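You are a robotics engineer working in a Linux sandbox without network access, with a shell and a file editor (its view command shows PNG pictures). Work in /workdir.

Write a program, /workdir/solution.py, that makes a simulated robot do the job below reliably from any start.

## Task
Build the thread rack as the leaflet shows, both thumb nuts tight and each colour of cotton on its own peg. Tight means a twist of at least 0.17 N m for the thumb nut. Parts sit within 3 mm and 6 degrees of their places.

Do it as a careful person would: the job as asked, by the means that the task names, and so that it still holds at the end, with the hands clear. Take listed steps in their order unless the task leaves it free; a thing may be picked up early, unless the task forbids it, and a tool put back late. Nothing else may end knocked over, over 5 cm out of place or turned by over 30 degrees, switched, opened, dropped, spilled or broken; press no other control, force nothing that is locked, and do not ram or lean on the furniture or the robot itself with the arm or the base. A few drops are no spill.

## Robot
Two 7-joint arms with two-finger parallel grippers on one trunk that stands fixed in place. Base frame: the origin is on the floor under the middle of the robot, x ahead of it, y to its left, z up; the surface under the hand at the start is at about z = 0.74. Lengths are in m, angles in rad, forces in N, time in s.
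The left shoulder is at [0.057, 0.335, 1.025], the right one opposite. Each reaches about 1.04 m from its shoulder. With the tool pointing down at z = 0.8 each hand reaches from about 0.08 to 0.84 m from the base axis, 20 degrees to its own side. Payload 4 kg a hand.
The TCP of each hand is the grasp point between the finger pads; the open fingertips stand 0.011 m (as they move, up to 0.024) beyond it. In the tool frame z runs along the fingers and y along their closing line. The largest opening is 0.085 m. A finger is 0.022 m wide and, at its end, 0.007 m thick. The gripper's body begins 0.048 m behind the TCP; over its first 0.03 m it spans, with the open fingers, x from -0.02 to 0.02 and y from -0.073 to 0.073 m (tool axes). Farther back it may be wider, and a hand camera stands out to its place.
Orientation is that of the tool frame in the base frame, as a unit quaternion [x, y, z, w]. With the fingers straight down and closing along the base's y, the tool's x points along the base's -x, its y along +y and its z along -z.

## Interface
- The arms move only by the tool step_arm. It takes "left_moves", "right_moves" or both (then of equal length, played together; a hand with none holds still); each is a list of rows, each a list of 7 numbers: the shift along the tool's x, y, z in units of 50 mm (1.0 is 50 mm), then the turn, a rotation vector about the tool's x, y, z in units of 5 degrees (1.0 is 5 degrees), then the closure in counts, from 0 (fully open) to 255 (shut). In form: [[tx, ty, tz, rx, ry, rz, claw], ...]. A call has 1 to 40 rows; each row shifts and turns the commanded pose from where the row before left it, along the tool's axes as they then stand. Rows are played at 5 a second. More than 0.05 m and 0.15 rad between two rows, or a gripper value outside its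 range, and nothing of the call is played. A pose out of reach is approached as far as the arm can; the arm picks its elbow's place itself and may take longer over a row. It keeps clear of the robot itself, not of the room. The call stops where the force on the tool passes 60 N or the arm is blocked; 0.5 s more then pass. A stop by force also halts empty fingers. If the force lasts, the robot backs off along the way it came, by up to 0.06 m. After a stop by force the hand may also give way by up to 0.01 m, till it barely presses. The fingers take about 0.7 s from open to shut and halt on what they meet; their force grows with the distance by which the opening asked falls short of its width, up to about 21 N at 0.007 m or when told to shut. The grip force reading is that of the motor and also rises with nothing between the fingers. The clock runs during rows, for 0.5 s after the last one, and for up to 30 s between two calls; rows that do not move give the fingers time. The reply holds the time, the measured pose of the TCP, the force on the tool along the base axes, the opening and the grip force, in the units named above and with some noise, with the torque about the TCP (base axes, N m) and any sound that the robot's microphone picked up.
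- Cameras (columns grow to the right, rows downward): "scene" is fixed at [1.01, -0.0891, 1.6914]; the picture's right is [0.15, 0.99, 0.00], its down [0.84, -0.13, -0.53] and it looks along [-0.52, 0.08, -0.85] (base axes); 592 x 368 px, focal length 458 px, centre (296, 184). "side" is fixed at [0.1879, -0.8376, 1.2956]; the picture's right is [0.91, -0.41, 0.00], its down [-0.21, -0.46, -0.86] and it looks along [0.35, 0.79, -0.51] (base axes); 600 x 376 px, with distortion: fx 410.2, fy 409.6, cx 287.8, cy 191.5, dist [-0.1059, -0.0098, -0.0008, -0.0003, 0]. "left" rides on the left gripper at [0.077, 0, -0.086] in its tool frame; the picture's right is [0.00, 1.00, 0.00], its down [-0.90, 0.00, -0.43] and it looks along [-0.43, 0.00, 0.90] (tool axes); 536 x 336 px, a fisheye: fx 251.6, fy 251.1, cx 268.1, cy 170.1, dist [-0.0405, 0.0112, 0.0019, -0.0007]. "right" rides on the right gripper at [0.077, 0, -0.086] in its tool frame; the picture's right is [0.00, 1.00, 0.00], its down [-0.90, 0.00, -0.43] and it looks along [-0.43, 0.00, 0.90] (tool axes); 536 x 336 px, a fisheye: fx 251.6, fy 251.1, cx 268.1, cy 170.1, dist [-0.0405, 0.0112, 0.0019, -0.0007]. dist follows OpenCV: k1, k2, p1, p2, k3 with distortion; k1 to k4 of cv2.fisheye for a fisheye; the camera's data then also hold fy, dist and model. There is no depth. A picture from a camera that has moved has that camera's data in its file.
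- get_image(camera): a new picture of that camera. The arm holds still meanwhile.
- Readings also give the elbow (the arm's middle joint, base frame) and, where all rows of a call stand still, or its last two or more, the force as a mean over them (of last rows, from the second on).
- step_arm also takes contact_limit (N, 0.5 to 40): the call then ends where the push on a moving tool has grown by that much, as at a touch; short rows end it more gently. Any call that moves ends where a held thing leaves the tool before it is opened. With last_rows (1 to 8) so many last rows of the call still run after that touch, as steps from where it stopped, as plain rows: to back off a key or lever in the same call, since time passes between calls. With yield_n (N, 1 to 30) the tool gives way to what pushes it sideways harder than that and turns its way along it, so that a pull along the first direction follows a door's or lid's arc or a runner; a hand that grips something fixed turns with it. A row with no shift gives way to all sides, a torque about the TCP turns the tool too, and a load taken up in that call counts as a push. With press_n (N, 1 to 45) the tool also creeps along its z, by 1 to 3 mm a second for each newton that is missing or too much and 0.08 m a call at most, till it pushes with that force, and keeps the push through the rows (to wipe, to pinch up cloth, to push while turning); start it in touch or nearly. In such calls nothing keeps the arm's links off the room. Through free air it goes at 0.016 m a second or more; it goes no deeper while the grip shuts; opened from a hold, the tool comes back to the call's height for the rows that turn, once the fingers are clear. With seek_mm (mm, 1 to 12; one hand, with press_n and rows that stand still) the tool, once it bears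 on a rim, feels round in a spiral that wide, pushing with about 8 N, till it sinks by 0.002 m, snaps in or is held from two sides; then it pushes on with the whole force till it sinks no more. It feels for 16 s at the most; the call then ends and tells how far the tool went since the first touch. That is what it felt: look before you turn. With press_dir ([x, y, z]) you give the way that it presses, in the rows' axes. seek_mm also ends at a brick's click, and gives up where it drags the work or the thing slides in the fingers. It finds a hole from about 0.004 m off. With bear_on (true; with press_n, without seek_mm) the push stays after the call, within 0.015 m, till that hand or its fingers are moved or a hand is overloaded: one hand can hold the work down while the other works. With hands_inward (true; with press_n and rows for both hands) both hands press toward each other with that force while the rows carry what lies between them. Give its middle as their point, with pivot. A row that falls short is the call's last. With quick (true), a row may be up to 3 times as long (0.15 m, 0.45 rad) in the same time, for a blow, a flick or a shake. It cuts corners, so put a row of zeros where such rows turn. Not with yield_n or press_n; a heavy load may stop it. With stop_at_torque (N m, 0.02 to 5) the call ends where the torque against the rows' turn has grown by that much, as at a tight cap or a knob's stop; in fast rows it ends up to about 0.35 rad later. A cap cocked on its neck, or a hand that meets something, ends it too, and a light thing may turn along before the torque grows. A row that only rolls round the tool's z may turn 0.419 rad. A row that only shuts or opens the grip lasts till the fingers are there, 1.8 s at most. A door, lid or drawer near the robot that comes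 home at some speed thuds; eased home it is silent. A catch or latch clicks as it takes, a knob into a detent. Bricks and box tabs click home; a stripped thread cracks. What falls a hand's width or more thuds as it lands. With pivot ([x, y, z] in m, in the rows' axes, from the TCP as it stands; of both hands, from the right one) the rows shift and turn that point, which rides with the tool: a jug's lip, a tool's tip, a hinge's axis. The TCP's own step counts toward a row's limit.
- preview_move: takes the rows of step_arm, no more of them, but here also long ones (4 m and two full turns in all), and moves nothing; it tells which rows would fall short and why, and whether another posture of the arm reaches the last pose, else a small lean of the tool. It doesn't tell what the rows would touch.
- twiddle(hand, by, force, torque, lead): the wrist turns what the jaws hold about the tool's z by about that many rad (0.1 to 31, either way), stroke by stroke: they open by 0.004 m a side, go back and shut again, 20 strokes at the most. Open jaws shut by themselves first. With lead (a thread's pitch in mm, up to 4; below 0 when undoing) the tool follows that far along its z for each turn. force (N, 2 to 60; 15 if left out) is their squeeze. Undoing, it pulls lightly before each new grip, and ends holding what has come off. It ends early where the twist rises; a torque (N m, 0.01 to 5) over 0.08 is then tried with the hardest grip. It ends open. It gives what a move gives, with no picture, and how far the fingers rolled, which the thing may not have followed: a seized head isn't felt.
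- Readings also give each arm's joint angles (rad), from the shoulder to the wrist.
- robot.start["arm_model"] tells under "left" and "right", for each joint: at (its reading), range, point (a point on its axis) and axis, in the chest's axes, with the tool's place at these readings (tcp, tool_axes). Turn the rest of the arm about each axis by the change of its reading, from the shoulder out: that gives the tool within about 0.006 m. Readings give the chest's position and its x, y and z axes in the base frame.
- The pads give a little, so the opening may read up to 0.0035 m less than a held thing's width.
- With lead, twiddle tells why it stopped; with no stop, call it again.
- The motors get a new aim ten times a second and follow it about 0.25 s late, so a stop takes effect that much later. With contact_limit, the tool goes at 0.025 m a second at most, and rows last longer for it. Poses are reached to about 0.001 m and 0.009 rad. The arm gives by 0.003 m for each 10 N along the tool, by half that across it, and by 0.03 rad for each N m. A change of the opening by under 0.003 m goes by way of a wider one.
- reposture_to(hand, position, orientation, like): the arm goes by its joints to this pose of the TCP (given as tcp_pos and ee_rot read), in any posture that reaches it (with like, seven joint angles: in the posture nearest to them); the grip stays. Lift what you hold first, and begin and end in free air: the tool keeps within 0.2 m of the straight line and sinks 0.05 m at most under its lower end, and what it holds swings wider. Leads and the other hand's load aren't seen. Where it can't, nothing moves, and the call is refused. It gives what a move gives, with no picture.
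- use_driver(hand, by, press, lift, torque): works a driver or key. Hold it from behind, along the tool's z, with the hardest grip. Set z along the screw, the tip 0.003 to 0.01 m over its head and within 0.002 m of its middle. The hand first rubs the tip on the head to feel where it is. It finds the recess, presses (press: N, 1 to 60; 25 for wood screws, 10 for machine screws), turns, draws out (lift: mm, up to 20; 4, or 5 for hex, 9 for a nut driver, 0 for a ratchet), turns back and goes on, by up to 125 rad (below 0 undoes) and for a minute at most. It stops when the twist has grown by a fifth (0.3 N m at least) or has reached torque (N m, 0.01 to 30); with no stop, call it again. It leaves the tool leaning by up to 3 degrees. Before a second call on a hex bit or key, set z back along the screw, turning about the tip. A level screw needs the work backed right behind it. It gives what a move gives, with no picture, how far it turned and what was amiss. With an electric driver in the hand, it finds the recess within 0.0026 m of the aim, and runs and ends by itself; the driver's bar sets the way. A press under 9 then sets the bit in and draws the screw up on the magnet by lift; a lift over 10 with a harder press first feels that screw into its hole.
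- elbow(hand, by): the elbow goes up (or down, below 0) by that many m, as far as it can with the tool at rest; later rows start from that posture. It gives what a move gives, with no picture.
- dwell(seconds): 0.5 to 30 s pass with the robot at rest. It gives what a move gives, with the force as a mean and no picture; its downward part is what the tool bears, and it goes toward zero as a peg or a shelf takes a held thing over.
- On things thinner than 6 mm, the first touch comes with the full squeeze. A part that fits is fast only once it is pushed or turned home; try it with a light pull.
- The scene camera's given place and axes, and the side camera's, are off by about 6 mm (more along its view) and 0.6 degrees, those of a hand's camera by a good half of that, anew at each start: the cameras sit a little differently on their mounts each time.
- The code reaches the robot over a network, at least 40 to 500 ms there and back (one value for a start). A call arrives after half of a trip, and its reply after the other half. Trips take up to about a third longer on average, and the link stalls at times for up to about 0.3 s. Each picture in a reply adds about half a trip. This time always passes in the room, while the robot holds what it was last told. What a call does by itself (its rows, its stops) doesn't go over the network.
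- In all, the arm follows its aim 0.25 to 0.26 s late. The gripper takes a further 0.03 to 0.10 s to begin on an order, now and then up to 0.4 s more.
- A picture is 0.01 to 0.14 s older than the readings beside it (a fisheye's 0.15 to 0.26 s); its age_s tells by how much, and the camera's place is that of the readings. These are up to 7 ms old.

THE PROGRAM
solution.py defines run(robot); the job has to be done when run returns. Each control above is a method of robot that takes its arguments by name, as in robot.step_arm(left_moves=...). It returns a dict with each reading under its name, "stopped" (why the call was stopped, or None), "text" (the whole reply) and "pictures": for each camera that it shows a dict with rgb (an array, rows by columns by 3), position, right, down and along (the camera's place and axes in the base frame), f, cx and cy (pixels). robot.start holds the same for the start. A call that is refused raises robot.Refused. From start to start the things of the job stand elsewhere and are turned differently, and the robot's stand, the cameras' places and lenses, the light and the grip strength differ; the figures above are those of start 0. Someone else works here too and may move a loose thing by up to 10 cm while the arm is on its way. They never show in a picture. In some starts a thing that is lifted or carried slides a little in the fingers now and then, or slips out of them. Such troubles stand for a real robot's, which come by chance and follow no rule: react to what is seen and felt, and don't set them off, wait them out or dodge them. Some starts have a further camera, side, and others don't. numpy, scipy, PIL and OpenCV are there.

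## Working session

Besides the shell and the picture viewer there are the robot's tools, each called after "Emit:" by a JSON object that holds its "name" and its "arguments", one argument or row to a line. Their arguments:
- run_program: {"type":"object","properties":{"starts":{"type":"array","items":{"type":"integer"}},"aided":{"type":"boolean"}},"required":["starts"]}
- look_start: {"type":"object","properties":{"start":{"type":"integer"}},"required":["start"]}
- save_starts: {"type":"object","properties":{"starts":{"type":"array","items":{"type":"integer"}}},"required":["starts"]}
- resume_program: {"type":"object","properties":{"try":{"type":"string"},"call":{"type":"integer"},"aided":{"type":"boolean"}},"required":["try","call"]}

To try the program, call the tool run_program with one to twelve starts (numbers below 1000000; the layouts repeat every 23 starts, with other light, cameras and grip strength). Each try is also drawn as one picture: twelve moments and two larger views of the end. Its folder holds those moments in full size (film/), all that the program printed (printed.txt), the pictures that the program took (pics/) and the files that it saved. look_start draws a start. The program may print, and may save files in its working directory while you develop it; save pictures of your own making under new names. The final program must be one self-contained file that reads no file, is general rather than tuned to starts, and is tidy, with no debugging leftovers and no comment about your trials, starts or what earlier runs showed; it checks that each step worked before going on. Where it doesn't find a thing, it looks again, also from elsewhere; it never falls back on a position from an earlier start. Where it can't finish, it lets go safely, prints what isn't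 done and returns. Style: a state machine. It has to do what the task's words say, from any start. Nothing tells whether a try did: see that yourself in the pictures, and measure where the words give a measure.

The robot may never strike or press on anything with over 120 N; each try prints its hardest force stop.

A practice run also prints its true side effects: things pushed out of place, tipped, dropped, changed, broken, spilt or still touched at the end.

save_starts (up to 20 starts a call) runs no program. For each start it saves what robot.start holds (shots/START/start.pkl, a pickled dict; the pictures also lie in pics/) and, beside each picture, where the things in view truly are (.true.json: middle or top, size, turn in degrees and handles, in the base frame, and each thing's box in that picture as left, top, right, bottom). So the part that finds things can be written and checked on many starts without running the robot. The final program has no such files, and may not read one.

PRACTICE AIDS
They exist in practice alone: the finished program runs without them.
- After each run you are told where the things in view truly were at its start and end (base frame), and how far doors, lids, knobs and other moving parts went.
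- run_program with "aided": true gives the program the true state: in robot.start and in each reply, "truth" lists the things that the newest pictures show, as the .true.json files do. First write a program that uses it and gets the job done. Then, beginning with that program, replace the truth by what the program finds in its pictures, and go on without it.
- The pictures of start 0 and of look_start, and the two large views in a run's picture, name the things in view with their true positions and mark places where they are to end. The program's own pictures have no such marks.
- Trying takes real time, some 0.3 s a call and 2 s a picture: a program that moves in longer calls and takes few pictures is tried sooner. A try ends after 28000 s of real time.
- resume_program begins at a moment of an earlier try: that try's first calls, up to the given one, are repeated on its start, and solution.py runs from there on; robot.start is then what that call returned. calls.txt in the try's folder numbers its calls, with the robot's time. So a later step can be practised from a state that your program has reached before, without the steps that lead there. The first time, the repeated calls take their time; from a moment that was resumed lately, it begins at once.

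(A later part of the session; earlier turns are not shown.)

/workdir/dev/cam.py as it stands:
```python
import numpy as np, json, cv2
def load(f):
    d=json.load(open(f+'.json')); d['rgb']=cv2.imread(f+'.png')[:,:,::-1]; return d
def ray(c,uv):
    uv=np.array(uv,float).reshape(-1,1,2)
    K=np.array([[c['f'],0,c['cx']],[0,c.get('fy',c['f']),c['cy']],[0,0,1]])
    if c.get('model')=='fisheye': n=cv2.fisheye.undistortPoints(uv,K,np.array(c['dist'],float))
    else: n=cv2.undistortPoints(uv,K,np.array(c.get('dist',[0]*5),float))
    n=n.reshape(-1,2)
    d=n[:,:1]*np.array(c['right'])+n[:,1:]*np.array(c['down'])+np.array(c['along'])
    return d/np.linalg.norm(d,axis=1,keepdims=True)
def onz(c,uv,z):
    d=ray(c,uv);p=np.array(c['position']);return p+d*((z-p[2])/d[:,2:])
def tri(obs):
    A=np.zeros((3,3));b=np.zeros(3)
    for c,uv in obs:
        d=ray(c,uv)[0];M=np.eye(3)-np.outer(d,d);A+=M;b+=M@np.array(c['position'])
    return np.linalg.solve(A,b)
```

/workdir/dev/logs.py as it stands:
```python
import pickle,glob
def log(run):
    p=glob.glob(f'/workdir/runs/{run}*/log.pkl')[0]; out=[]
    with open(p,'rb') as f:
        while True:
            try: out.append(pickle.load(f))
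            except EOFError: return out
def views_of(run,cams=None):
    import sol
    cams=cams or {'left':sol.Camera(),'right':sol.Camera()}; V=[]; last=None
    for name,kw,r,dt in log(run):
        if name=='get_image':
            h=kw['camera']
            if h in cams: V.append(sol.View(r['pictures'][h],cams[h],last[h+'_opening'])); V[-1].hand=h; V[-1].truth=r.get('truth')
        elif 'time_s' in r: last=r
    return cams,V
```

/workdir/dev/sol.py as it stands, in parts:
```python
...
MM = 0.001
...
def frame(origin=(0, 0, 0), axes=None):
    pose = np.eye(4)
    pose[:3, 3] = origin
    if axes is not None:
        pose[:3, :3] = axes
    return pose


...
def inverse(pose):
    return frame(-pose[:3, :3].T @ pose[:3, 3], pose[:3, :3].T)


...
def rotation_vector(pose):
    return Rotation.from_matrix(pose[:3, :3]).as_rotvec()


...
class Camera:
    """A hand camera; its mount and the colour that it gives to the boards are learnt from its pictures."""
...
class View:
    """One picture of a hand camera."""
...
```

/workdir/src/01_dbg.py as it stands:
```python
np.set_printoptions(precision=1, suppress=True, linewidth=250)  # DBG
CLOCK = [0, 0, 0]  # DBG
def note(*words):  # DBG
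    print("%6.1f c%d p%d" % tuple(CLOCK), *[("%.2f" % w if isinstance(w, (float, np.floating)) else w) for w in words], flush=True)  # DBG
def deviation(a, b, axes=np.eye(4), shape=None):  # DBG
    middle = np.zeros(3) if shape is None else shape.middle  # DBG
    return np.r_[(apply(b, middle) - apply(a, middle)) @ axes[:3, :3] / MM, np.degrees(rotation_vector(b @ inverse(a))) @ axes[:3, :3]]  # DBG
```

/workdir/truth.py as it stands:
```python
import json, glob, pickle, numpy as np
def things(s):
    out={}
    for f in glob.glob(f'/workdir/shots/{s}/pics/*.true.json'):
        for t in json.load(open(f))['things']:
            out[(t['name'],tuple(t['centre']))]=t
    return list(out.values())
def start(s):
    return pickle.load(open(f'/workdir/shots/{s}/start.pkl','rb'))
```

Emit:
{"name": "run_program", "arguments": {
  "starts": [7,3,0,1],
  "aided": true
}}

```text
start 7: the program ran to its end; ended at 1762 s after 1054 calls; force stops 0; side effects: none; picture: runs/014_start7/film.png
truly, at the start (base frame, m): rack base middle [0.423, -0.473, 0.753], turned -84.0 degrees; red cotton reel middle [0.603, -0.173, 0.76], turned -89.0 degrees; orange cotton reel middle [0.249, -0.194, 0.776], turned 11.0 degrees; yellow cotton reel middle [0.283, -0.153, 0.776], turned 178.0 degrees; pink cotton reel middle [0.569, -0.258, 0.76], turned -104.0 degrees; green cotton reel middle [0.268, -0.252, 0.776], turned -79.0 degrees; teal cotton reel middle [0.348, -0.224, 0.776], turned 151.0 degrees; blue cotton reel middle [0.229, -0.148, 0.76], turned 144.0 degrees; purple cotton reel middle [0.26, -0.053, 0.76], turned 143.0 degrees; white cotton reel middle [0.526, -0.083, 0.776], turned 97.0 degrees; grey cotton reel middle [0.347, -0.302,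 0.776], turned 65.0 degrees; brown cotton reel middle [0.521, -0.247, 0.776], turned -72.0 degrees; black cotton reel middle [0.214, -0.259, 0.76], turned 80.0 degrees; dark tie bar middle [0.45, -0.195, 0.761], turned -90.0 degrees; stepped side middle [0.469, -0.784, 0.836], turned 171.0 degrees; stepped side middle [0.525, -0.793, 0.836], turned 171.0 degrees
truly, at the end (base frame, m): rack base middle [0.423, -0.473, 0.753], turned -84.0 degrees; red cotton reel middle [0.603, -0.173, 0.76], turned -89.0 degrees; orange cotton reel middle [0.249, -0.194, 0.776], turned 11.0 degrees; yellow cotton reel middle [0.283, -0.153, 0.776], turned 177.0 degrees; pink cotton reel middle [0.569, -0.258, 0.76], turned -104.0 degrees; green cotton reel middle [0.268, -0.252, 0.776], turned -79.0 degrees; teal cotton reel middle [0.348, -0.224, 0.776], turned 151.0 degrees; blue cotton reel middle [0.229, -0.148, 0.76], turned 144.0 degrees; purple cotton reel middle [0.26, -0.053, 0.76], turned 143.0 degrees; white cotton reel middle [0.455, -0.401, 0.87], turned 122.0 degrees; grey cotton reel middle [0.347, -0.302, 0.776], turned 65.0 degrees; brown cotton reel middle [0.521, -0.247, 0.776], turned -73.0 degrees; black cotton reel middle [0.214, -0.259, 0.76], turned 80.0 degrees; dark tie bar middle [0.45, -0.195, 0.761], turned -90.0 degrees; stepped side middle [0.412, -0.373, 0.842], turned -84.0 degrees; stepped side middle [0.435, -0.572, 0.842], turned -84.0 degrees
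0. ]
1666.8 c997 p418 confirm orange reel 0.66 368 [ 0.1 -0.2 -0.   0.  -0.  -0. ]
1666.8 c997 p418 confirm blue reel 0.70 278 [ 0.2  0.2  0.  -0.  -0.   0. ]
1666.8 c997 p418 confirm red reel 0.68 421 [-0.1  0.2  0.   0.  -0.   0. ]
1666.8 c997 p418 confirm green reel 0.69 405 [-0.  -0.3  0.  -0.  -0.  -0. ]
1666.8 c997 p418 confirm black reel 0.69 191 [ 0.2  0.1  0.  -0.   0.   0. ]
1666.8 c997 p418 confirm grey reel 0.68 313 [-0.2  0.2  0.   0.  -0.  -0. ]
1666.8 c997 p418 confirm teal reel 0.68 377 [ 0.3 -0.1 -0.   0.  -0.  -0. ]
1666.8 c997 p418 confirm pink reel 0.66 377 [-0.3  0.1 -0.  -0.   0.   0. ]
1666.8 c997 p418 confirm thumb nut 0.57 162 [-0.4 -0.1  0.   0.  -0.  -0. ]
1666.8 c997 p418 confirm thumb nut 0.59 163 [ 0.3  0.1  0.   0.  -0.  -0. ]
1666.8 c997 p418 confirm white reel 0.44 192 [-0.7  0.9 -0.  -0.   0.  -2.7]
1666.8 c997 p418 == choose white reel cpu 95
1666.8 c997 p418 == plan white reel cpu 95
white reel: no way was found to carry the white reel
1666.8 c997 p418 == search_all white reel cpu 96
1754.5 c1053 p446 confirm tie bar 0.83 612 [-0.1 -0.   0.   0.  -0.   0. ]
1754.5 c1053 p446 confirm purple reel 0.73 283 [ 0.1 -0.   0.  -0.   0.   0. ]
1754.5 c1053 p446 confirm yellow reel 0.72 159 [-0.2  0.1  0.   0.   0.   0. ]
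1754.5 c1053 p446 confirm brown reel 0.72 389 [-0.1 -0.2 -0.   0.  -0.  -0. ]
1754.5 c1053 p446 confirm orange reel 0.68 263 [-0.2  0.1  0.   0.  -0.   0. ]
1754.5 c1053 p446 confirm blue reel 0.65 190 [-0.  -0.1  0.  -0.  -0.   0. ]
1754.5 c1053 p446 confirm red reel 0.71 398 [ 0.1 -0.1  0.   0.  -0.  -0. ]
1754.5 c1053 p446 confirm green reel 0.69 419 [ 0.   0.1  0.   0.  -0.  -0. ]
1754.5 c1053 p446 confirm black reel 0.68 304 [-0.1  0.2  0.   0.   0.  -0. ]
1754.5 c1053 p446 confirm grey reel 0.72 394 [ 0.1 -0.3 -0.   0.  -0.  -0. ]
1754.5 c1053 p446 confirm teal reel 0.69 400 [ 0.1 -0.  -0.  -0.  -0.  -0. ]
1754.5 c1053 p446 confirm pink reel 0.65 379 [ 0.   0.1 -0.   0.  -0.   0. ]
1754.5 c1053 p446 confirm thumb nut 0.58 121 [ 0.6  0.1 -0.  -0.  -0.  -0. ]
1754.5 c1053 p446 confirm thumb nut 0.53 165 [-0.3  0.2  0.   0.   0.   0. ]
1754.5 c1053 p446 == choose white reel cpu 98
1754.5 c1053 p446 == plan white reel cpu 98
white reel: no way was found to carry the white reel
1754.5 c1053 p446 == finish white reel cpu 99
Not done: white reel, grey reel, brown reel, black reel, green reel, teal reel, blue reel, purple reel, red reel, orange reel, yellow reel, pink reel, tie bar, left thumb nut, right thumb nut

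start 3: the program ran to its end; ended at 400 s after 296 calls; force stops 0; side effects: none; picture: runs/014_start3/film.png
truly, at the start (base frame, m): rack base middle [0.348, -0.452, 0.753], turned -171.0 degrees; red cotton reel middle [0.545, -0.442, 0.76], turned 93.0 degrees; orange cotton reel middle [0.229, -0.27, 0.76], turned 155.0 degrees; yellow cotton reel middle [0.53, -0.261, 0.776], turned 118.0 degrees; pink cotton reel middle [0.336, -0.124, 0.776], turned 21.0 degrees; green cotton reel middle [0.223, -0.121, 0.76], turned 144.0 degrees; teal cotton reel middle [0.579, -0.129, 0.76], turned 92.0 degrees; blue cotton reel middle [0.28, -0.134, 0.776], turned -178.0 degrees; purple cotton reel middle [0.404, -0.121, 0.776], turned -122.0 degrees; white cotton reel middle [0.576, -0.085, 0.76], turned 53.0 degrees; grey cotton reel middle [0.286, -0.301, 0.776], turned 159.0 degrees; brown cotton reel middle [0.357, -0.291, 0.776], turned -144.0 degrees; black cotton reel middle [0.211, -0.208, 0.76], turned -15.0 degrees; dark tie bar middle [0.45, -0.195, 0.761], turned -90.0 degrees; stepped side middle [0.44, -0.751, 0.836], turned -179.0 degrees; stepped side middle [0.497, -0.75, 0.836], turned -179.0 degrees
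truly, at the end (base frame, m): rack base middle [0.348, -0.452, 0.753], turned -171.0 degrees; red cotton reel middle [0.545, -0.442, 0.76], turned 93.0 degrees; orange cotton reel middle [0.229, -0.27, 0.76], turned 155.0 degrees; yellow cotton reel middle [0.53, -0.261, 0.776], turned 118.0 degrees; pink cotton reel middle [0.336, -0.124, 0.776], turned 21.0 degrees; green cotton reel middle [0.223, -0.121, 0.76], turned 144.0 degrees; teal cotton reel middle [0.579, -0.129, 0.76], turned 92.0 degrees; blue cotton reel middle [0.28, -0.134, 0.776], turned -178.0 degrees; purple cotton reel middle [0.404, -0.121, 0.776], turned -122.0 degrees; white cotton reel middle [0.576, -0.085, 0.76], turned 53.0 degrees; grey cotton reel middle [0.286, -0.301, 0.776], turned 159.0 degrees; brown cotton reel middle [0.357, -0.291, 0.776], turned -144.0 degrees; black cotton reel middle [0.211, -0.208, 0.76], turned -15.0 degrees; dark tie bar middle [0.45, -0.195, 0.761], turned -90.0 degrees; stepped side middle [0.446, -0.436, 0.842], turned -171.0 degrees; stepped side middle [0.249, -0.467, 0.842], turned -171.0 degrees
il cpu 31
 329.8 c237 p99 confirm rail 0.53 210 [-0.1 -0.2  0.  -0.   0.  -0. ]
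 332.7 c238 p99 down None [-0.1 -0.2 -0.1 -0.2 -0.   0.2] [-0.4  0.3 -0.4]
 333.9 c239 p99 shut 0.00 [0.6 0.1 3.1]
bottom rail: the rail could not be grasped
 337.5 c241 p99 == search_near bottom rail cpu 32
 346.1 c253 p105 confirm rail 0.69 925 [ 0.2 -0.3 -0.  -0.   0.   0. ]
 346.1 c253 p105 found rail 1 [(0.65, [260, -804, 772], 0)]
 346.1 c253 p105 == choose bottom rail cpu 32
 346.1 c253 p105 == plan bottom rail cpu 32
 346.1 c253 p105 plan bottom rail right 1.91 pitch 0.00 grip [-0.   0.  33.5] from [ 260.5 -804.6  773. ] stop None
 346.1 c253 p105 == pick bottom rail cpu 32
 348.5 c255 p106 confirm rail 0.54 210 [-0.1  0.   0.   0.  -0.   0. ]
 351.3 c256 p106 down None [-0.5 -0.7  0.1  0.2  0.1  0.2] [-0.3  0.7  0.8]
 352.5 c257 p106 shut 0.20 [0.7 0.1 3.5]
bottom rail: the rail could not be grasped
 356.1 c259 p106 == search_near bottom rail cpu 32
 366.0 c271 p112 confirm rail 0.65 938 [-0.1 -0.1  0.  -0.   0.   0. ]
 366.0 c271 p112 found rail 1 [(0.59, [260, -804, 773], 0)]
 366.0 c271 p112 == choose bottom rail cpu 33
 366.0 c271 p112 == plan bottom rail cpu 33
 366.0 c271 p112 plan bottom rail right 1.91 pitch 0.00 grip [-0.   0.  33.5] from [ 260.4 -804.4  773. ] stop None
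 366.0 c271 p112 == pick bottom rail cpu 34
 368.8 c273 p113 confirm rail 0.53 209 [ 0.4 -0.2  0.   0.   0.  -0. ]
 371.5 c274 p113 down None [0.8 0.1 0.6 0.  0.2 0. ] [ 0.7 -0.1  0. ]
 372.7 c275 p113 shut 0.30 [-0.6  0.3  4.1]
bottom rail: the rail could not be grasped
 376.3 c277 p113 == search_near bottom rail cpu 34
 386.0 c289 p119 confirm rail 0.65 846 [-0.   0.2 -0.  -0.   0.   0. ]
 386.0 c289 p119 found rail 1 [(0.62, [261, -804, 773], 0)]
 386.0 c289 p119 == choose bottom rail cpu 35
 386.0 c289 p119 == plan bottom rail cpu 35
 386.0 c289 p119 plan bottom rail right 1.91 pitch 0.00 grip [ 0.  -0.  33.5] from [ 261.4 -804.4  773. ] stop None
 386.0 c289 p119 == pick bottom rail cpu 35
 388.8 c291 p120 confirm rail 0.52 210 [ 1.2  0.4  0.   0.  -0.   0. ]
 391.5 c292 p120 down None [-0.9 -0.1  0.8  0.1  0.2  0.1] [-0.2  0.8 -0.2]
 392.7 c293 p120 shut 0.10 [-0.2 -0.3  3.9]
bottom rail: the rail could not be grasped
 396.3 c295 p120 == finish bottom rail cpu 35
Not done: bottom rail, middle rail, top rail, white reel, grey reel, brown reel, black reel, green reel, teal reel, blue reel, purple reel, red reel, orange reel, yellow reel, pink reel, tie bar, left thumb nut, right thumb nut

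start 0: the program ran to its end; ended at 1140 s after 587 calls; force stops 0; side effects: none; picture: runs/014_start0/film.png
truly, at the start (base frame, m): rack base middle [0.608, -0.041, 0.753], turned 2.0 degrees; red cotton reel middle [0.36, 0.251, 0.76], turned 168.0 degrees; orange cotton reel middle [0.368, 0.342, 0.76], turned -61.0 degrees; yellow cotton reel middle [0.396, 0.031, 0.76], turned 21.0 degrees; pink cotton reel middle [0.726, 0.242, 0.76], turned 141.0 degrees; green cotton reel middle [0.455, 0.033, 0.76], turned -75.0 degrees; teal cotton reel middle [0.466, 0.216, 0.776], turned -62.0 degrees; blue cotton reel middle [0.55, 0.256, 0.776], turned -29.0 degrees; purple cotton reel middle [0.371, -0.044, 0.76], turned -147.0 degrees; white cotton reel middle [0.541, 0.114, 0.76], turned 15.0 degrees; grey cotton reel middle [0.405, 0.391, 0.76], turned 1.0 degrees; brown cotton reel middle [0.734, 0.336, 0.753], turned 84.0 degrees; black cotton reel middle [0.57, 0.403, 0.76], turned 166.0 degrees; dark tie bar middle [0.6, 0.255, 0.761], turned -90.0 degrees; stepped side middle [0.612, -0.353, 0.836], turned 167.0 degrees; stepped side middle [0.667, -0.365, 0.836], turned 167.0 degrees
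truly, at the end (base frame, m): rack base middle [0.539, 0.006, 0.753], turned 3.0 degrees; red cotton reel middle [0.36, 0.251, 0.76], turned 168.0 degrees; orange cotton reel middle [0.368, 0.342, 0.76], turned -61.0 degrees; yellow cotton reel middle [0.364, 0.027, 0.76], turned 23.0 degrees; pink cotton reel middle [0.726, 0.242, 0.76], turned 141.0 degrees; green cotton reel middle [0.392, 0.039, 0.763], turned -48.0 degrees; teal cotton reel middle [0.466, 0.216, 0.776], turned -62.0 degrees; blue cotton reel middle [0.55, 0.256, 0.776], turned -29.0 degrees; purple cotton reel middle [0.371, -0.044, 0.76], turned -147.0 degrees; white cotton reel middle [0.538, 0.119, 0.76], turned 3.0 degrees; grey cotton reel middle [0.405, 0.391, 0.76], turned 1.0 degrees; brown cotton reel middle [0.734, 0.336, 0.753], turned 84.0 degrees; black cotton reel middle [0.57, 0.403, 0.76], turned 166.0 degrees; dark tie bar middle [0.6, 0.255, 0.761], turned -90.0 degrees; stepped side middle [0.361, 0.023, 0.796], turned 77.0 degrees; stepped side middle [0.662, 0.254, 0.846], turned 180.0 degrees
teal reel 0.61 398 [ 0.   0.1 -0.   0.   0.   0. ]
1044.8 c566 p230 confirm orange reel 0.61 311 [-0.4  0.   0.   0.   0.   0. ]
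1044.8 c566 p230 confirm pink reel 0.60 383 [ 0.1 -0.1 -0.  -0.  -0.  -0. ]
1044.8 c566 p230 confirm brown reel 0.50 434 [ 0.3  0.1 -0.  -0.  -0.   0.3]
1044.8 c566 p230 confirm thumb nut 0.39 166 [ 0.2  0.3  0.   0.  -0.  -1.3]
1044.8 c566 p230 confirm side 0.56 452 [-0.2 -0.3 -0.   0.   0.   0.1]
1044.8 c566 p230 confirm thumb nut 0.46 157 [-0.2  0.3  0.  -0.  -0.  -0. ]
1044.8 c566 p230 confirm yellow reel 0.49 347 [ 0.3  0.1  0.   0.  -0.  -0. ]
1044.8 c566 p230 confirm green reel 0.42 148 [ 1.2  1.1 -0.   0.   0.  -4. ]
1044.8 c566 p230 found side 1 []
1044.8 c566 p230 == choose left side cpu 171
1044.8 c566 p230 == plan left side cpu 171
1044.8 c566 p230 plan left side right 6.04 pitch 22.72 grip [ 20.6  78.  140.5] from [354.8  79.8 787. ] stop [661.6 253.  756. ]
1044.8 c566 p230 == pick left side cpu 172
1088.1 c569 p231 confirm side 0.52 206 [ 1.3  0.2  0.  -0.  -0.  -0.1]
1091.7 c570 p231 down None [-0.8 -0.2 -0.1  0.2  0.1  0. ] [-0.3  0.  -0.3]
1093.1 c571 p231 shut 24.10 [ 0.3  0.2 -0.2]
1095.7 c573 p232 hold side firm 0.51 125 [ 0.4  0.   0.1 -0.1 -0.3 -0.1] loose 0.50 [-0.1 -0.   0.4 -0.  -0.3 -0.1]
1095.7 c573 p232 == stop_over left side cpu 173
1103.0 c575 p233 hold side firm 0.57 125 [-0.5 -0.2  0.4 -0.2 -0.1 -0. ] loose 0.57 [-0.6 -0.3  0.6 -0.2 -0.1 -0. ]
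1107.9 c576 p233 lower stopped in row 16 (right hand) [-0.4  0.8 -1.5  0.  -0.1 -0.2] [ 0.2 -0.2  1.1] [ 8. -3.  3.]
1113.4 c580 p234 confirm side 0.45 87 [-2.4  0.  -0.   0.   0.   1.1]
1113.4 c580 p234 == plan left side cpu 173
1113.4 c580 p234 plan left side left 1.25 pitch 0.00 grip [ 0.  26.  82.7] from [659.2 253.  846.5] stop None
1113.4 c580 p234 == pick left side cpu 173
1127.1 c583 p235 confirm side 0.59 159 [ 2.5  0.5  0.  -0.   0.  -1.5]
1130.5 c584 p235 down stopped in row 9 (left hand): the force on the tool changed by as much as was asked; the commanded pose now lies on the row's line, as far along as the tool got [  0.7   2.  -14.8  -0.6  -0.2  -0.3] [ 0.1 -0.6  0.9]
1130.5 c584 p235 shut 23.30 [ 0.1 -0.6  0.9]
left side: the side could not be grasped
1134.0 c586 p235 == finish left side cpu 173
Not done: left side, right side, bottom rail, middle rail, top rail, white reel, grey reel, brown reel, black reel, green reel, teal reel, blue reel, purple reel, red reel, orange reel, yellow reel, pink reel, tie bar, left thumb nut, right thumb nut

start 1: the program ran to its end; ended at 1048 s after 668 calls; force stops 0; side effects: tr side0 is still touched; picture: runs/014_start1/film.png
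truly, at the start (base frame, m): rack base middle [0.682, 0.062, 0.753], turned 56.0 degrees; red cotton reel middle [0.636, 0.306, 0.76], turned -126.0 degrees; orange cotton reel middle [0.427, 0.124, 0.776], turned 50.0 degrees; yellow cotton reel middle [0.592, 0.414, 0.76], turned -164.0 degrees; pink cotton reel middle [0.515, 0.203, 0.776], turned -85.0 degrees; green cotton reel middle [0.524, 0.096, 0.753], turned 41.0 degrees; teal cotton reel middle [0.366, 0.294, 0.776], turned 110.0 degrees; blue cotton reel middle [0.339, 0.236, 0.776], turned -25.0 degrees; purple cotton reel middle [0.508, 0.449, 0.76], turned 56.0 degrees; white cotton reel middle [0.368, 0.137, 0.776], turned -161.0 degrees; grey cotton reel middle [0.397, 0.063, 0.76], turned -50.0 degrees; brown cotton reel middle [0.395, 0.177, 0.776], turned 124.0 degrees; black cotton reel middle [0.297, 0.285, 0.76], turned 172.0 degrees; dark tie bar middle [0.501, 0.289, 0.761], turned -48.0 degrees; stepped side middle [0.878, -0.126, 0.836], turned -136.0 degrees; stepped side middle [0.919, -0.086, 0.836], turned -136.0 degrees
truly, at the end (base frame, m): rack base middle [0.682, 0.062, 0.753], turned 56.0 degrees; red cotton reel middle [0.636, 0.306, 0.76], turned -126.0 degrees; orange cotton reel middle [0.427, 0.124, 0.776], turned 50.0 degrees; yellow cotton reel middle [0.592, 0.414, 0.76], turned -164.0 degrees; pink cotton reel middle [0.515, 0.203, 0.776], turned -85.0 degrees; green cotton reel middle [0.506, 0.104, 0.753], turned 42.0 degrees; teal cotton reel middle [0.366, 0.294, 0.776], turned 110.0 degrees; blue cotton reel middle [0.339, 0.236, 0.776], turned -25.0 degrees; purple cotton reel middle [0.508, 0.449, 0.76], turned 56.0 degrees; white cotton reel middle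 [0.368, 0.137, 0.776], turned -161.0 degrees; grey cotton reel middle [0.397, 0.063, 0.76], turned -50.0 degrees; brown cotton reel middle [0.395, 0.177, 0.776], turned 124.0 degrees; black cotton reel middle [0.297, 0.285, 0.76], turned 172.0 degrees; dark tie bar middle [0.501, 0.289, 0.761], turned -48.0 degrees; stepped side middle [0.225, 0.706, 1.136], turned 79.0 degrees; stepped side middle [0.625, -0.02, 0.842], turned 56.0 degrees
   0.  -0. ]
 963.8 c630 p259 confirm red reel 0.69 374 [-0.1 -0.6  0.   0.  -0.  -0. ]
 963.8 c630 p259 confirm blue reel 0.67 383 [-0.6  0.2  0.   0.  -0.  -0. ]
 963.8 c630 p259 confirm pink reel 0.66 338 [-0.3 -0.4 -0.   0.   0.   0. ]
 963.8 c630 p259 confirm grey reel 0.73 378 [ 0.   0.4 -0.   0.  -0.  -0. ]
 963.8 c630 p259 confirm white reel 0.59 395 [ 0.4  0.  -0.  -0.  -0.  -0. ]
 963.8 c630 p259 confirm thumb nut 0.61 163 [-0.2 -0.2 -0.   0.  -0.   0. ]
 963.8 c630 p259 confirm thumb nut 0.59 85 [-0.9 -0.2  0.   0.   0.  -0. ]
 963.8 c630 p259 confirm green reel 0.65 371 [-0.  -0.  -0.   0.   0.  -0.4]
 963.8 c630 p259 found side 1 [(0.34, [542, 189, 767], 87)]
 963.8 c630 p259 == choose right side cpu 203
 963.8 c630 p259 == plan right side cpu 203
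 963.8 c630 p259 plan right side left 7.68 pitch 4.62 grip [ 24.3  78.  135. ] from [542.7 189.6 767.3] stop [540.8 313.2 756. ]
 963.8 c630 p259 == pick right side cpu 205
1000.7 c633 p260 confirm side 0.35 159 [-3.3 -0.6  0.  -0.  -0.   2.2]
1000.7 c633 p260 == plan right side cpu 205
1000.7 c633 p260 plan right side left 6.69 pitch 4.62 grip [ 24.3  78.  135. ] from [539.4 189.  767.3] stop [540.8 313.2 756. ]
1000.7 c633 p260 == pick right side cpu 206
1003.2 c635 p261 confirm side 0.33 167 [ 0.9 -0.9  0.  -0.  -0.   0.1]
1006.0 c636 p261 down None [ 0.3  0.5  1.2 -0.   0.  -0.1] [-0.5 -0.2  0.5]
1007.0 c637 p261 shut 24.00 [ 0.1  0.  -0.1]
1009.2 c639 p262 hold side firm 0.37 136 [-0.3  0.7  0.4  0.1 -0.7 -0.7] loose 0.36 [ -1.4   0.3  -2.4   0.7 -10.4   0.6]
1009.2 c639 p262 == stop_over right side cpu 207
right side: the left hand did not reach its goal
1014.6 c643 p262 == unload right side cpu 207
right side: the left hand did not reach its goal
1019.4 c647 p262 == unload right side cpu 208
right side: the left hand did not reach its goal
1024.2 c651 p262 == unload right side cpu 210
right side: the left hand did not reach its goal
1028.9 c655 p262 == unload right side cpu 211
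right side: the left hand did not reach its goal
1033.8 c659 p262 == unload right side cpu 213
right side: the left hand did not reach its goal
1038.5 c663 p262 == unload right side cpu 214
right side: the left hand did not reach its goal
1043.3 c667 p262 == finish right side cpu 216
Not done: right side, bottom rail, middle rail, top rail, white reel, grey reel, brown reel, black reel, green reel, teal reel, blue reel, purple reel, red reel, orange reel, yellow reel, pink reel, tie bar, left thumb nut, right thumb nut
```

```bash
cd /workdir && sed -i 's|for w in words\], flush=True)|for w in words], file=open("notes.txt", "a"))|' src/01_dbg.py && grep -v "confirm .* reel\|confirm thumb\|confirm tie" runs/014_start7/printed.txt | cut -c1-210 | sed -n 1,150p
```

```text
   0.0 c0 p0 == unfold base cpu 1
  19.3 c4 p0 == look_round base cpu 1
  61.8 c26 p10 == survey base cpu 10
 223.7 c107 p50 confirm side 0.67 843 [-0.1  0.  -0.   0.  -0.   0. ]
 223.7 c107 p50 confirm side 0.64 816 [-0.  0. -0.  0. -0.  0.]
 223.7 c107 p50 found rail 3 [(0.73, [248, -483, 757], 0), (0.72, [267, -755, 772], 0), (0.71, [359, -844, 773], 0)]
 223.7 c107 p50 found tie bar 1 [(0.78, [450, -194, 761], 0)]
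 223.7 c107 p50 found reel 12 [(0.7, [260, -52, 760], 0), (0.69, [283, -152, 776], 0), (0.69, [520, -246, 776], 0), (0.68, [249, -193, 776], 0), (0.68, [229, -147, 760], 0), (0.68, [602, -172, 760], 0), (0.67, 
 223.7 c107 p50 found thumb nut 2 [(0.59, [461, -46, 748], 0), (0.57, [600, -111, 748], 0)]
 223.7 c107 p50 == choose base cpu 27
 223.7 c107 p50 == plan left side cpu 27
 223.7 c107 p50 plan left side right 1.57 pitch 0.16 grip [ 0.  26.  89.7] from [ 468.4 -783.6  836.3] stop None
 223.7 c107 p50 == pick left side cpu 27
 251.5 c110 p51 confirm side 0.48 114 [-0.6 -0.  -0.  -0.  -0.  -0.1]
 255.0 c111 p51 down None [-1.2 -2.3 -1.   0.2  0.  -0.2] [ 0.  -0.5 -0.6]
 256.4 c112 p51 shut 10.10 [-0.5  0.2  0.1]
 259.0 c114 p52 hold side firm 0.33 30 [ 0.1 -0.1 -0.4  0.4  0.  -0.2] loose 0.50 [-0.5  0.2  0.2 -0.   0.3  0. ]
 259.0 c114 p52 == place left side cpu 28
 264.5 c116 p53 hold side firm 0.51 30 [-0.   0.1 -0.1 -0.1 -0.   0.1] loose 0.51 [-0.   0.1 -0.1 -0.1 -0.1  0.1]
 264.5 c116 p53 confirm base 0.69 242 [-1.3 -0.2 -0.   0.  -0.   0.2]
 267.6 c117 p53 lower None [ 0.1 -0.6 15.8 -0.  -0.1 -0.2] [ 0.2 -0.1 -1.9] [ 0.  0. -3.]
 267.6 c118 p54 hold side firm 0.49 29 [ 0.   0.1 -0.   0.1 -0.   0. ] loose 0.48 [ 0.   0.1 -0.   0.1 -0.   0.1]
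 267.6 c118 p54 confirm base 0.71 236 [ 0.6 -0.1 -0.   0.  -0.   0.1]
 269.7 c119 p54 peck [0. 0. 0.] [ 0.2 -0.1 13.6  0.2 -0.1 -0. ]
 272.3 c120 p54 lower stopped in row 8 (right hand): [ 0.5 -0.3  7.5  0.2 -0.1 -0. ] [ 1.   0.1 -1. ] [-3. -2.  0.]
 274.1 c122 p55 hold side firm 0.51 29 [ 0.   0.1 -0.1  0.1 -0.1  0.1] loose 0.50 [-0.   0.1 -0.1  0.1 -0.1  0.1]
 274.1 c122 p55 confirm base 0.68 235 [-0.7 -0.1 -0.   0.  -0.  -0.1]
 276.2 c123 p55 peck [0. 0. 0.] [-0.2  0.6 13.3 -0.2  0.3  0.1]
 279.1 c124 p55 lower stopped in row 10 (right hand) [-0.3 -0.3  6.7 -0.3  0.3  0.1] [0.2 0.6 0.3] [-3.  2. -3.]
 279.1 c125 p56 hold side firm 0.53 29 [ 0.   0.1 -0.1  0.1 -0.1  0.1] loose 0.55 [-0.   0.1 -0.2  0.1 -0.1  0.2]
 279.1 c125 p56 in? [ 0.1 -0.1  7.9  0.1 -0.1  6.8]
 281.6 c127 p57 hold side firm 0.54 29 [ 0.1  0.2 -0.1  0.  -0.1  0.1] loose 0.55 [ 0.1  0.1 -0.1  0.  -0.1  0.2]
 281.6 c127 p57 confirm base 0.71 238 [ 1.1  0.4 -0.   0.  -0.   0.1]
 283.7 c128 p57 peck [0.6 0.7 0. ] [-0.1 -0.1 12.6  0.1 -0.1  0. ]
 285.9 c129 p57 lower stopped in row 6 (right hand): [ 0.7  0.1  9.4  0.1 -0.2  0. ] [-0.5 -0.4  0. ] [ 5. -8.  1.]
 287.4 c131 p58 hold side firm 0.53 29 [ 0.   0.2 -0.2  0.2 -0.1  0. ] loose 0.53 [-0.   0.1 -0.2  0.2 -0.1  0.1]
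 287.4 c131 p58 confirm base 0.73 235 [-0.9 -0.1 -0.   0.  -0.  -0. ]
 289.7 c132 p58 peck [-0.5  0.7  0. ] [ 0.  -0.2 13.1  0.3  0.   0. ]
 291.9 c133 p58 lower stopped in row 6 (right hand): [ 0.   0.2  9.5  0.3 -0.1  0. ] [-1.4 -0.4 -0.1] [-1. -6. -1.]
 293.5 c135 p59 hold side firm 0.49 29 [ 0.   0.2 -0.1  0.  -0.   0.1] loose 0.53 [ 0.   0.2 -0.1  0.1 -0.   0.1]
 293.5 c135 p59 confirm base 0.74 238 [ 0.6 -0.  -0.   0.  -0.  -0.1]
 295.6 c136 p59 peck [-0.9 -0.2  0. ] [-0.1  0.3 13.  -0.2  0.2 -0.1]
 298.1 c137 p59 lower stopped in row 8 (right hand): [ 0.1 -0.5  7.9 -0.2  0.2 -0.1] [ 0.3 -0.2 -0.5] [ 0. -1. -4.]
 299.9 c139 p60 hold side firm 0.52 29 [ 0.   0.2 -0.1  0.2 -0.2  0. ] loose 0.52 [ 0.   0.2 -0.2  0.2 -0.2  0. ]
 299.9 c139 p60 confirm base 0.70 239 [-0.  -0.1 -0.   0.  -0.   0.1]
 302.1 c140 p60 peck [-0.  -0.9  0. ] [-0.1  0.1 12.5  0.1 -0.2 -0.3]
 305.7 c141 p60 lower stopped in row 14 (right hand) [-0.3  0.7 -0.7  0.1 -0.2 -0.3] [ 0.2 -0.1  0.1] [-2. -4. -3.]
 305.7 c142 p61 hold side firm 0.51 29 [-0.4  0.1 -0.6  0.3 -0.5  0. ] loose 0.50 [-0.5  0.1 -0.7  0.4 -0.6  0. ]
 305.7 c142 p61 in? [-1.2  0.9 -0.2 -1.1  0.  -0.7]
 305.7 c142 p61 == check left side cpu 28
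 312.2 c146 p62 confirm base 0.66 463 [ 0.4  0.1 -0.   0.  -0.  -0.3]
 312.2 c146 p62   refit left side 0.69 151 [-0.3 -1.5 -1.5 -0.2  0.2  0.1] off [-1.5 -0.  -1.2 -1.5  0.2 -1.7]
 312.2 c146 p62 == choose left side cpu 28
 312.2 c146 p62 == plan right side cpu 28
 312.2 c146 p62 plan right side right 0.90 pitch 0.27 grip [ 0.  26.  82.7] from [ 524.6 -792.6  836.3] stop None
 312.2 c146 p62 == pick right side cpu 28
 317.8 c148 p63 confirm side 0.57 130 [-0.4 -0.1 -0.  -0.   0.  -0.2]
 323.3 c150 p63 down None [-0.5  0.6 -0.  -0.2  0.1  0.2] [-0.5  0.7 -0.3]
 324.7 c151 p63 shut 9.90 [-0.1 -0.1 -0.1]
 327.2 c153 p64 hold side firm 0.25 18 [ 0.2  0.  -0.4  0.2 -0.2  0.1] loose 0.45 [-0.8  0.   1.   0.4  0.4  0.3]
 327.2 c153 p64 == place right side cpu 29
 332.3 c155 p65 hold side firm 0.45 19 [-0.1 -0.   0.1  0.2  0.1 -0.1] loose 0.45 [-0.1  0.   0.1  0.1  0.1 -0.2]
 332.3 c155 p65 confirm base 0.57 350 [ 0.1  0.9  0.   0.   0.  -0.1]
 335.2 c156 p65 lower None [ 0.2 -0.1 13.3 -0.2 -0.2  0.3] [ 0.4  0.  -0.6] [-4.  3.  2.]
 335.2 c157 p66 hold side firm 0.42 19 [-0.2  0.  -0.   0.  -0.  -0.1] loose 0.40 [-0.3  0.   0.1  0.2  0.  -0.2]
 335.2 c157 p66 confirm base 0.56 306 [-0.1  0.3  0.   0.   0.   0. ]
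 337.8 c158 p66 peck [0. 0. 0.] [ 0.3 -0.2 12.  -0.4 -0.1 -0.2]
 340.2 c159 p66 lower stopped in row 7 (right hand): [-0.1 -0.3  7.7 -0.2 -0.1 -0.1] [-0.6  0.6 -0.8] [-1.  1.  1.]
 342.0 c161 p67 hold side firm 0.45 20 [-0.1  0.   0.1 -0.1  0.1 -0.1] loose 0.45 [-0.1  0.   0.1 -0.   0.1 -0.1]
 342.0 c161 p67 confirm base 0.56 307 [-0.6 -0.5  0.   0.  -0.  -0.3]
 344.1 c162 p67 peck [0. 0. 0.] [-0.1  0.5 13.2 -0.1  0.1  0.1]
 347.0 c163 p67 lower stopped in row 9 (right hand): [ 0.3 -0.2  7.5  0.  -0.   0.2] [ 1.4 -0.1 -0.3] [ 3.  0. -1.]
 348.7 c165 p68 hold side firm 0.46 18 [-0.  -0.1  0.1 -0.  -0.  -0.1] loose 0.46 [-0.   0.   0.1 -0.  -0.  -0.1]
 348.7 c165 p68 confirm base 0.57 311 [0.5 0.3 0.  0.  0.  0.3]
 350.8 c166 p68 peck [0.6 0.7 0. ] [-0.  -0.8 12.5  0.   0.3 -0.2]
 353.2 c167 p68 lower stopped in row 7 (right hand): [ 0.3  0.   8.3 -0.2  0.  -0.4] [-0.1 -0.3  0.5] [-3. -1. -2.]
 354.8 c169 p69 hold side firm 0.46 18 [ 0.  -0.  -0.1 -0.2 -0.1 -0.1] loose 0.46 [ 0.   0.  -0.1 -0.2 -0.1 -0.1]
 354.8 c169 p69 confirm base 0.56 311 [ 0.1 -0.   0.   0.   0.   0.1]
 357.0 c170 p69 peck [-0.5  0.7  0. ] [-0.5  0.5 13.4  0.1 -0.2  0.1]
 359.2 c171 p69 lower stopped in row 6 (right hand): [-0.3  0.3  9.3  0.1 -0.2  0.1] [-0.5 -0.3 -0.6] [-1. -5.  4.]
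 360.8 c173 p70 hold side firm 0.44 19 [-0.1 -0.   0.  -0.1 -0.  -0.1] loose 0.43 [-0.1  0.   0.   0.  -0.  -0.2]
 360.8 c173 p70 confirm base 0.56 310 [-0.4 -0.4  0.   0.   0.  -0.3]
 363.0 c174 p70 peck [-0.9 -0.2  0. ] [-0.6 -0.3 12.9  0.4  0.2 -0. ]
 365.6 c175 p70 lower stopped in row 8 (right hand): [-0.1 -0.3  6.4  0.4  0.6 -0.1] [ 0.1  0.  -0.3] [ 0. -1.  3.]
 365.6 c176 p71 hold side firm 0.37 22 [ 0.2 -0.1 -0.5  0.6 -0.6 -0.4] loose 0.49 [ 0.3  0.1 -0.5  0.1 -0.9 -0.2]
 365.6 c176 p71 in? [-2.8  0.2 10.1 -2.8  0.1  6.1]
 368.4 c178 p72 hold side firm 0.48 23 [ 0.  0.  0.  0.  0. -0.] loose 0.48 [-0.   0.1  0.   0.1  0.  -0.1]
 368.4 c178 p72 confirm base 0.57 309 [-0.2  0.5 -0.  -0.  -0.   0.1]
 370.5 c179 p72 peck [-0.  -0.9  0. ] [ 0.2  0.7 13.2 -0.1 -0.4  0.2]
 373.0 c180 p72 lower stopped in row 8 (right hand): [-0.2 -1.1  8.8 -0.1 -0.2  0.1] [-0.4  0.5 -0.6] [ 0. 10. -5.]
 374.6 c182 p73 hold side firm 0.49 23 [ 0.   0.1 -0.  -0.  -0.  -0. ] loose 0.48 [ 0.   0.1 -0.   0.1 -0.  -0.1]
 374.6 c182 p73 confirm base 0.58 306 [ 0.3 -0.5  0.   0.   0.  -0.1]
 376.7 c183 p73 peck [ 0.8 -0.3  0. ] [ 0.   0.8 12.5 -0.1 -0.  -0.1]
 379.2 c184 p73 lower stopped in row 7 (right hand): [ 0.1  0.7  8.5  0.  -0.1 -0. ] [-0.2  0.  -0.2] [ 2. -1.  4.]
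 380.8 c186 p74 hold side firm 0.46 23 [-0.1  0.1  0.1 -0.1 -0.  -0.1] loose 0.46 [-0.1  0.1  0.3 -0.1  0.  -0. ]
 380.8 c186 p74 confirm base 0.54 306 [-0.   0.5  0.   0.   0.   0. ]
 382.9 c187 p74 peck [-0.2  1.7  0. ] [ 0.4  0.3 12.6 -0.2 -0.1  0. ]
 385.1 c188 p74 lower stopped in row 5 (right hand): [ 0.4  0.1  9.5 -0.2 -0.1  0. ] [0.5 0.2 0.4] [-2.  1.  4.]
 386.7 c190 p75 hold side firm 0.50 23 [ 0.1  0.1  0.  -0.1  0.  -0. ] loose 0.48 [ 0.1  0.1  0.1 -0.1  0.  -0. ]
 386.7 c190 p75 confirm base 0.55 307 [-0.4  0.1 -0.  -0.  -0.   0. ]
 388.8 c191 p75 peck [-1.5  0.9  0. ] [ 0.1  0.8 12.8 -0.2 -0.1 -0.1]
 391.1 c192 p75 lower stopped in row 6 (right hand): [ 0.5  0.6  8.7 -0.2  0.  -0.1] [0.9 0.3 0.6] [-7.  2. -1.]
 392.6 c194 p76 hold side firm 0.49 22 [ 0.1  0.2  0.1 -0.1  0.  -0. ] loose 0.48 [ 0.1  0.2  0.1 -0.1  0.  -0. ]
 392.6 c194 p76 confirm base 0.57 306 [0.2 0.2 0.  0.  0.  0.2]
 394.8 c195 p76 peck [-1.6 -0.6  0. ] [-0.9  0.1 12.8  0.1  0.4 -0.2]
 397.4 c196 p76 lower stopped in row 8 (right hand): [-0.4 -0.4  7.8  0.4  0.1  0.4] [-0.4 -0.1 -0.8] [ 2. -1. -1.]
 399.2 c198 p77 hold side firm 0.34 22 [ 0.4 -0.1 -1.   0.  -0.5  0. ] loose 0.35 [ 0.5 -0.1 -1.7 -0.2 -0.7  0.2]
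 399.2 c198 p77 confirm base 0.57 311 [ 0.   0.   0.   0.   0.  -0.1]
 401.7 c199 p77 peck [-0.5 -1.6  0. ] [-0.2 -0.3 13.7  0.  -0.2 -0.1]
 403.7 c200 p77 lower stopped in row 5 (right hand): [-0.4 -0.3 10.3  0.  -0.3 -0.1] [-0.6 -0.2 -0.4] [ 1. -8. -2.]
 405.3 c202 p78 hold side firm 0.34 22 [ 0.4 -0.1 -0.9  0.1 -0.4 -0.1] loose 0.42 [ 1.9  0.2  1.3 -0.5  0.3  0.2]
 405.3 c202 p78 confirm base 0.58 305 [ 0.3 -0.1  0.   0.   0.   0.1]
 407.6 c203 p78 peck [ 0.9 -1.4  0. ] [-0.4  0.4 13.6 -0.1  0.5 -0. ]
 410.9 c204 p78 lower stopped in row 12 (right hand) [ 0.2  0.5  3.5 -0.1  0.5 -0. ] [ 0.2  0.7 -1. ] [1. 1. 4.]
 410.9 c205 p79 hold side firm 0.41 23 [ 0.2 -0.1  0.1  0.4 -0.1 -0.2] loose 0.40 [ 0.3  0.2 -0.2  0.3 -0.2 -0.4]
 410.9 c205 p79 in? [ 0.3 -0.8  4.2  0.2 -0.   2.3]
 410.9 c205 p79 == check right side cpu 32
 417.4 c209 p80 confirm base 0.53 586 [ 0.3 -0.9  0.   0.   0.  -0.1]
 417.4 c209 p80   refit right side 0.48 153 [ 0.6 -2.6  6.9 -1.5 -0.3  0.1] off [-2.5 -1.1  9.3 -2.6 -0.7  4.6]
right side: the side does not sit in its place
 417.4 c209 p80 == search_near right side cpu 32
 431.4 c221 p86 found side 1 [(0.53, [434, -571, 847], 3)]
 431.4 c221 p86 == choose right side cpu 33
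 431.4 c221 p86 == plan right side cpu 33
 431.4 c221 p86 plan right side right 0.74 pitch 3.28 grip [ 0.  26.  82.7] from [ 434.3 -571.8  847.4] stop None
 431.4 c221 p86 == pick right side cpu 33
 436.0 c223 p87 confirm side 0.38 152 [ 0.9 -0.9  0.   0.   0.   0.5]
 441.7 c225 p87 down None [ 0.4 -0.7  2.1  0.  -0.   0. ] [0.7 0.4 0.4]
 443.3 c226 p87 shut 9.90 [ 0.2  0.3 -0. ]
 445.8 c228 p88 hold side firm 0.18 18 [ 0.1  0.  -0.2  0.3 -0.5 -0.1] loose 0.42 [-1.4  0.   1.1  0.3  0.4  0.4]
 445.8 c228 p88 == place right side cpu 34
 448.2 c230 p89 hold side firm 0.42 21 [-0.1 -0.   0.2 -0.1  0.  -0. ] loose 0.43 [ 1.5  0.  11.4 -2.   5.7  0.3]
 448.2 c230 p89 confirm base 0.59 349 [-0.1  0.5  0.   0.   0.   0.1]
 451.5 c231 p89 lower None [ 0.2 -0.3 14.6 -0.1 -0.1  0.1] [ 0.5  0.  -1.1] [ 3.  2. -3.]
 451.5 c232 p90 hold side firm 0.46 19 [ 0.  -0.  -0.1 -0.1 -0.1 -0. ] loose 0.46 [-0.  -0.   0.4 -0.1 -0.2 -0. ]
 451.5 c232 p90 confirm base 0.55 307 [-0.7  0.3  0.   0.   0.  -0.2]
 453.7 c233 p90 peck [0. 0. 0.] [-0.4 -0.9 12.6 -0.1  0.  -0.1]
 456.4 c234 p90 lower stopped in row 8 (right hand): [-0.1 -0.7  7.3 -0.1 -0.1  0.1] [1.3 0.1 0.5] [ 0. -2.  1.]
 458.2 c236 p91 hold side firm 0.45 20 [ 0.2 -0.  -0.2 -0.3 -0.3  0. ] loose 0.42 [ 0.3 -0.  -0.9 -0.2 -0.3  0. ]
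 458.2 c236 p91 confirm base 0.54 306 [ 0.7 -0.   0.   0.   0.   0.2]
 460.2 c237 p91 peck [0. 0. 0.] [-0.5  0.1 13.6  0.1 -0.1  0.2]
 462.6 c238 p91 lower stopped in row 7 (right hand): [-1.   0.5  8.9  0.1 -0.2  0.2] [ 0.2  0.1 -0.4] [ 2. -7. -4.]
 464.2 c240 p92 hold side firm 0.46 19 [ 0.2 -0.  -0.6 -0.2 -0.3  0. ] loose 0.46 [ 0.1 -0.  -0.7 -0.2 -0.3  0. ]
 464.2 c240 p92 confirm base 0.55 308 [-0.1 -0.   0.   0.   0.  -0. ]
 466.4 c241 p92 peck [0.6 0.7 0. ] [ 1.3  0.2 12.9  0.2  0.5 -0.2]
 468.6 c242 p92 lower stopped in row 6 (right hand): [ 1.3 -0.4  9.2  0.2  0.4 -0.2] [-1.   0.   0.7] [ 0. -2. -3.]
 470.1 c244 p93 hold side firm 0.43 20 [ 0.1 -0.  -0.1 -0.3 -0.2  0. ] loose 0.44 [ 0.7 -0.  -2.9 -0.1  0.5 -0. ]
 470.1 c244 p93 confirm base 0.54 307 [-0.2  0.1  0.   0.   0.  -0.1]
 472.6 c245 p93 peck [-0.5  0.7  0. ] [-0.5 -0.4 13.  -0.  -0.4 -0.2]
 475.3 c246 p93 lower stopped in row 8 (right hand): [ 0.4 -0.5  8.3 -0.2 -0.4 -0.2] [-1.1 -1.3  0.4] [-14.   8.  -3.]
```

```bash
cd /workdir/dev && cat > r1.py <<'E'
from vt import *
from logs import *
L=log('014_start7'); last=None
for i,(n,kw,r,dt) in enumerate(L[:150]):
    if n=='get_image' and i>108:
        p=r['pictures'][kw['camera']]; v=View(p,Camera(),.01); h=kw['camera']
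        R=Rotation.from_quat(last[h+'_ee_rot']).as_matrix()
        print(i,'age',p.get('age_s'),'t',r.get('time_s'),last['time_s'],'tool',v.tool[:3,3],'off',(v.tool[:3,3]-last[h+'_tcp_pos'])/MM,np.degrees(rotation_vector(v.tool@inverse(frame(axes=R)))).round(2),last[h+'_joint angles'])
    elif 'right_tcp_pos' in r: last=r
print(L[116][2].keys(), L[116][2]['text']); print(L[120][2]['text'])
E
python3 r1.py; cd ..; python3 - <<'E'
import cv2,numpy as np,glob
f=sorted(glob.glob('/workdir/runs/014_start7/pics/*.png'));print(len(f),f[56:62])
E
```

```text
110 age 0.179 t None 251.5 tool [ 0.4663 -0.8079  0.8741] off [-0.695   0.5025  0.1615] [ 0.02 -0.16 -0.06] [-0.838, 0.904, 0.073, 0.995, -0.061, 1.248, -0.817]
114 age 0.201 t None 259.0 tool [ 0.466  -0.8087  0.8758] off [-0.348   0.8231 -0.4192] [ 0.05  0.01 -0.06] [-0.836, 0.902, 0.082, 0.991, -0.07, 1.251, -0.82]
116 age 0.206 t None 264.5 tool [ 0.4383 -0.3685  0.883 ] off [-0.7972  0.1886 -0.0985] [-0.02 -0.08 -0.17] [-0.426, 0.429, -0.429, 1.953, 0.237, 0.812, -0.024]
118 age 0.21 t None 267.6 tool [ 0.4361 -0.37    0.8588] off [-0.3611  0.4172 -0.1542] [-0.03 -0.12 -0.02] [-0.412, 0.469, -0.407, 1.991, 0.269, 0.737, -0.04]
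122 age 0.204 t None 274.1 tool [ 0.4364 -0.3698  0.8581] off [-1.4828 -0.3076 -0.8322] [-0.02 -0.1   0.  ] [-0.407, 0.471, -0.405, 1.99, 0.267, 0.737, -0.042]
125 age 0.182 t None 279.1 tool [ 0.4363 -0.3695  0.8503] off [-0.5137  0.3267 -0.2947] [ 0.04 -0.07 -0.04] [-0.389, 0.487, -0.389, 1.997, 0.283, 0.717, -0.059]
127 age 0.179 t None 281.6 tool [ 0.436  -0.3696  0.8571] off [-0.2642  0.4326 -0.4401] [-0.05 -0.1  -0.01] [-0.398, 0.473, -0.396, 1.99, 0.272, 0.738, -0.049]
131 age 0.201 t None 287.4 tool [ 0.4366 -0.3682  0.8567] off [-0.7696  0.5054 -0.1454] [-0.03 -0.11 -0.13] [-0.401, 0.473, -0.4, 1.993, 0.267, 0.73, -0.044]
135 age 0.192 t None 293.5 tool [ 0.4345 -0.3682  0.8566] off [-0.7792  0.3221 -0.1385] [-0.01 -0.1  -0.12] [-0.401, 0.469, -0.398, 2.0, 0.265, 0.726, -0.042]
139 age 0.207 t None 299.9 tool [ 0.4356 -0.3696  0.8576] off [-0.6852  0.544  -0.3224] [-0.03 -0.09 -0.  ] [-0.394, 0.471, -0.393, 1.99, 0.269, 0.738, -0.045]
142 age 0.188 t None 305.7 tool [ 0.4359 -0.3696  0.8423] off [-0.7392  0.7186 -0.4721] [ 0.01 -0.06 -0.02] [-0.384, 0.497, -0.375, 2.016, 0.284, 0.679, -0.063]
146 age 0.187 t None 312.2 tool [ 0.4358 -0.369   0.9076] off [-0.5253  0.5086 -0.1834] [ 0.02 -0.07 -0.01] [-0.429, 0.375, -0.424, 1.929, 0.199, 0.878, 0.014]
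148 age 0.201 t None 317.8 tool [ 0.5203 -0.8191  0.8922] off [-0.5631  0.7369 -0.5376] [-0.02 -0.14 -0.02] [-0.796, 1.031, 0.086, 0.661, -0.08, 1.454, -0.876]
dict_keys(['stopped', 'text', 'taken', 'truth', 'pictures']) taken
time_s: 272.3
left_tcp_pos: [0.1336, 0.6806, 1.1519]
left_ee_rot: [0.779, 0.627, -0.003, 0.0]
left_force: [0.2, 0.4, -0.6]
left_torque: [-0.01, 0.0, -0.01]
left_opening: 0.0851
left_grip_force: 0.1
left_joint angles: [-1.401, 0.11, -0.044, 1.403, 0.009, 1.632, 0.005]
left_elbow: [0.0639, 0.3757, 1.4441]
right_tcp_pos: [0.437, -0.3705, 0.8509]
right_ee_rot: [0.998, 0.058, -0.002, -0.001]
right_force: [1.0, 0.1, -1.0]
right_torque: [-0.03, -0.02, 0.0]
right_opening: 0.0101
right_grip_force: 25.4
right_joint angles: [-0.401, 0.485, -0.396, 2.0, 0.278, 0.712, -0.051]
right_elbow: [0.2343, -0.4115, 1.3978]
right joints allow a turn about the tool's z of: [4.363, -4.014]
chest position: [-0.0001, -0.0001, 1.0248]
chest axes: [[1.0, 0.0, 0.0], [0.0, 1.0, 0.0], [0.0, 0.0, 1.0]]
stopped in row 8 (right hand): the force on the tool changed by as much as was asked; the commanded pose now lies on the row's line, as far along as the tool got
450 ['/workdir/runs/014_start7/pics/102_right.png', '/workdir/runs/014_start7/pics/1031_right.png', '/workdir/runs/014_start7/pics/1033_right.png', '/workdir/runs/014_start7/pics/1035_right.png', '/workdir/runs/014_start7/pics/1037_right.png', '/workdir/runs/014_start7/pics/1039_right.png']
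```

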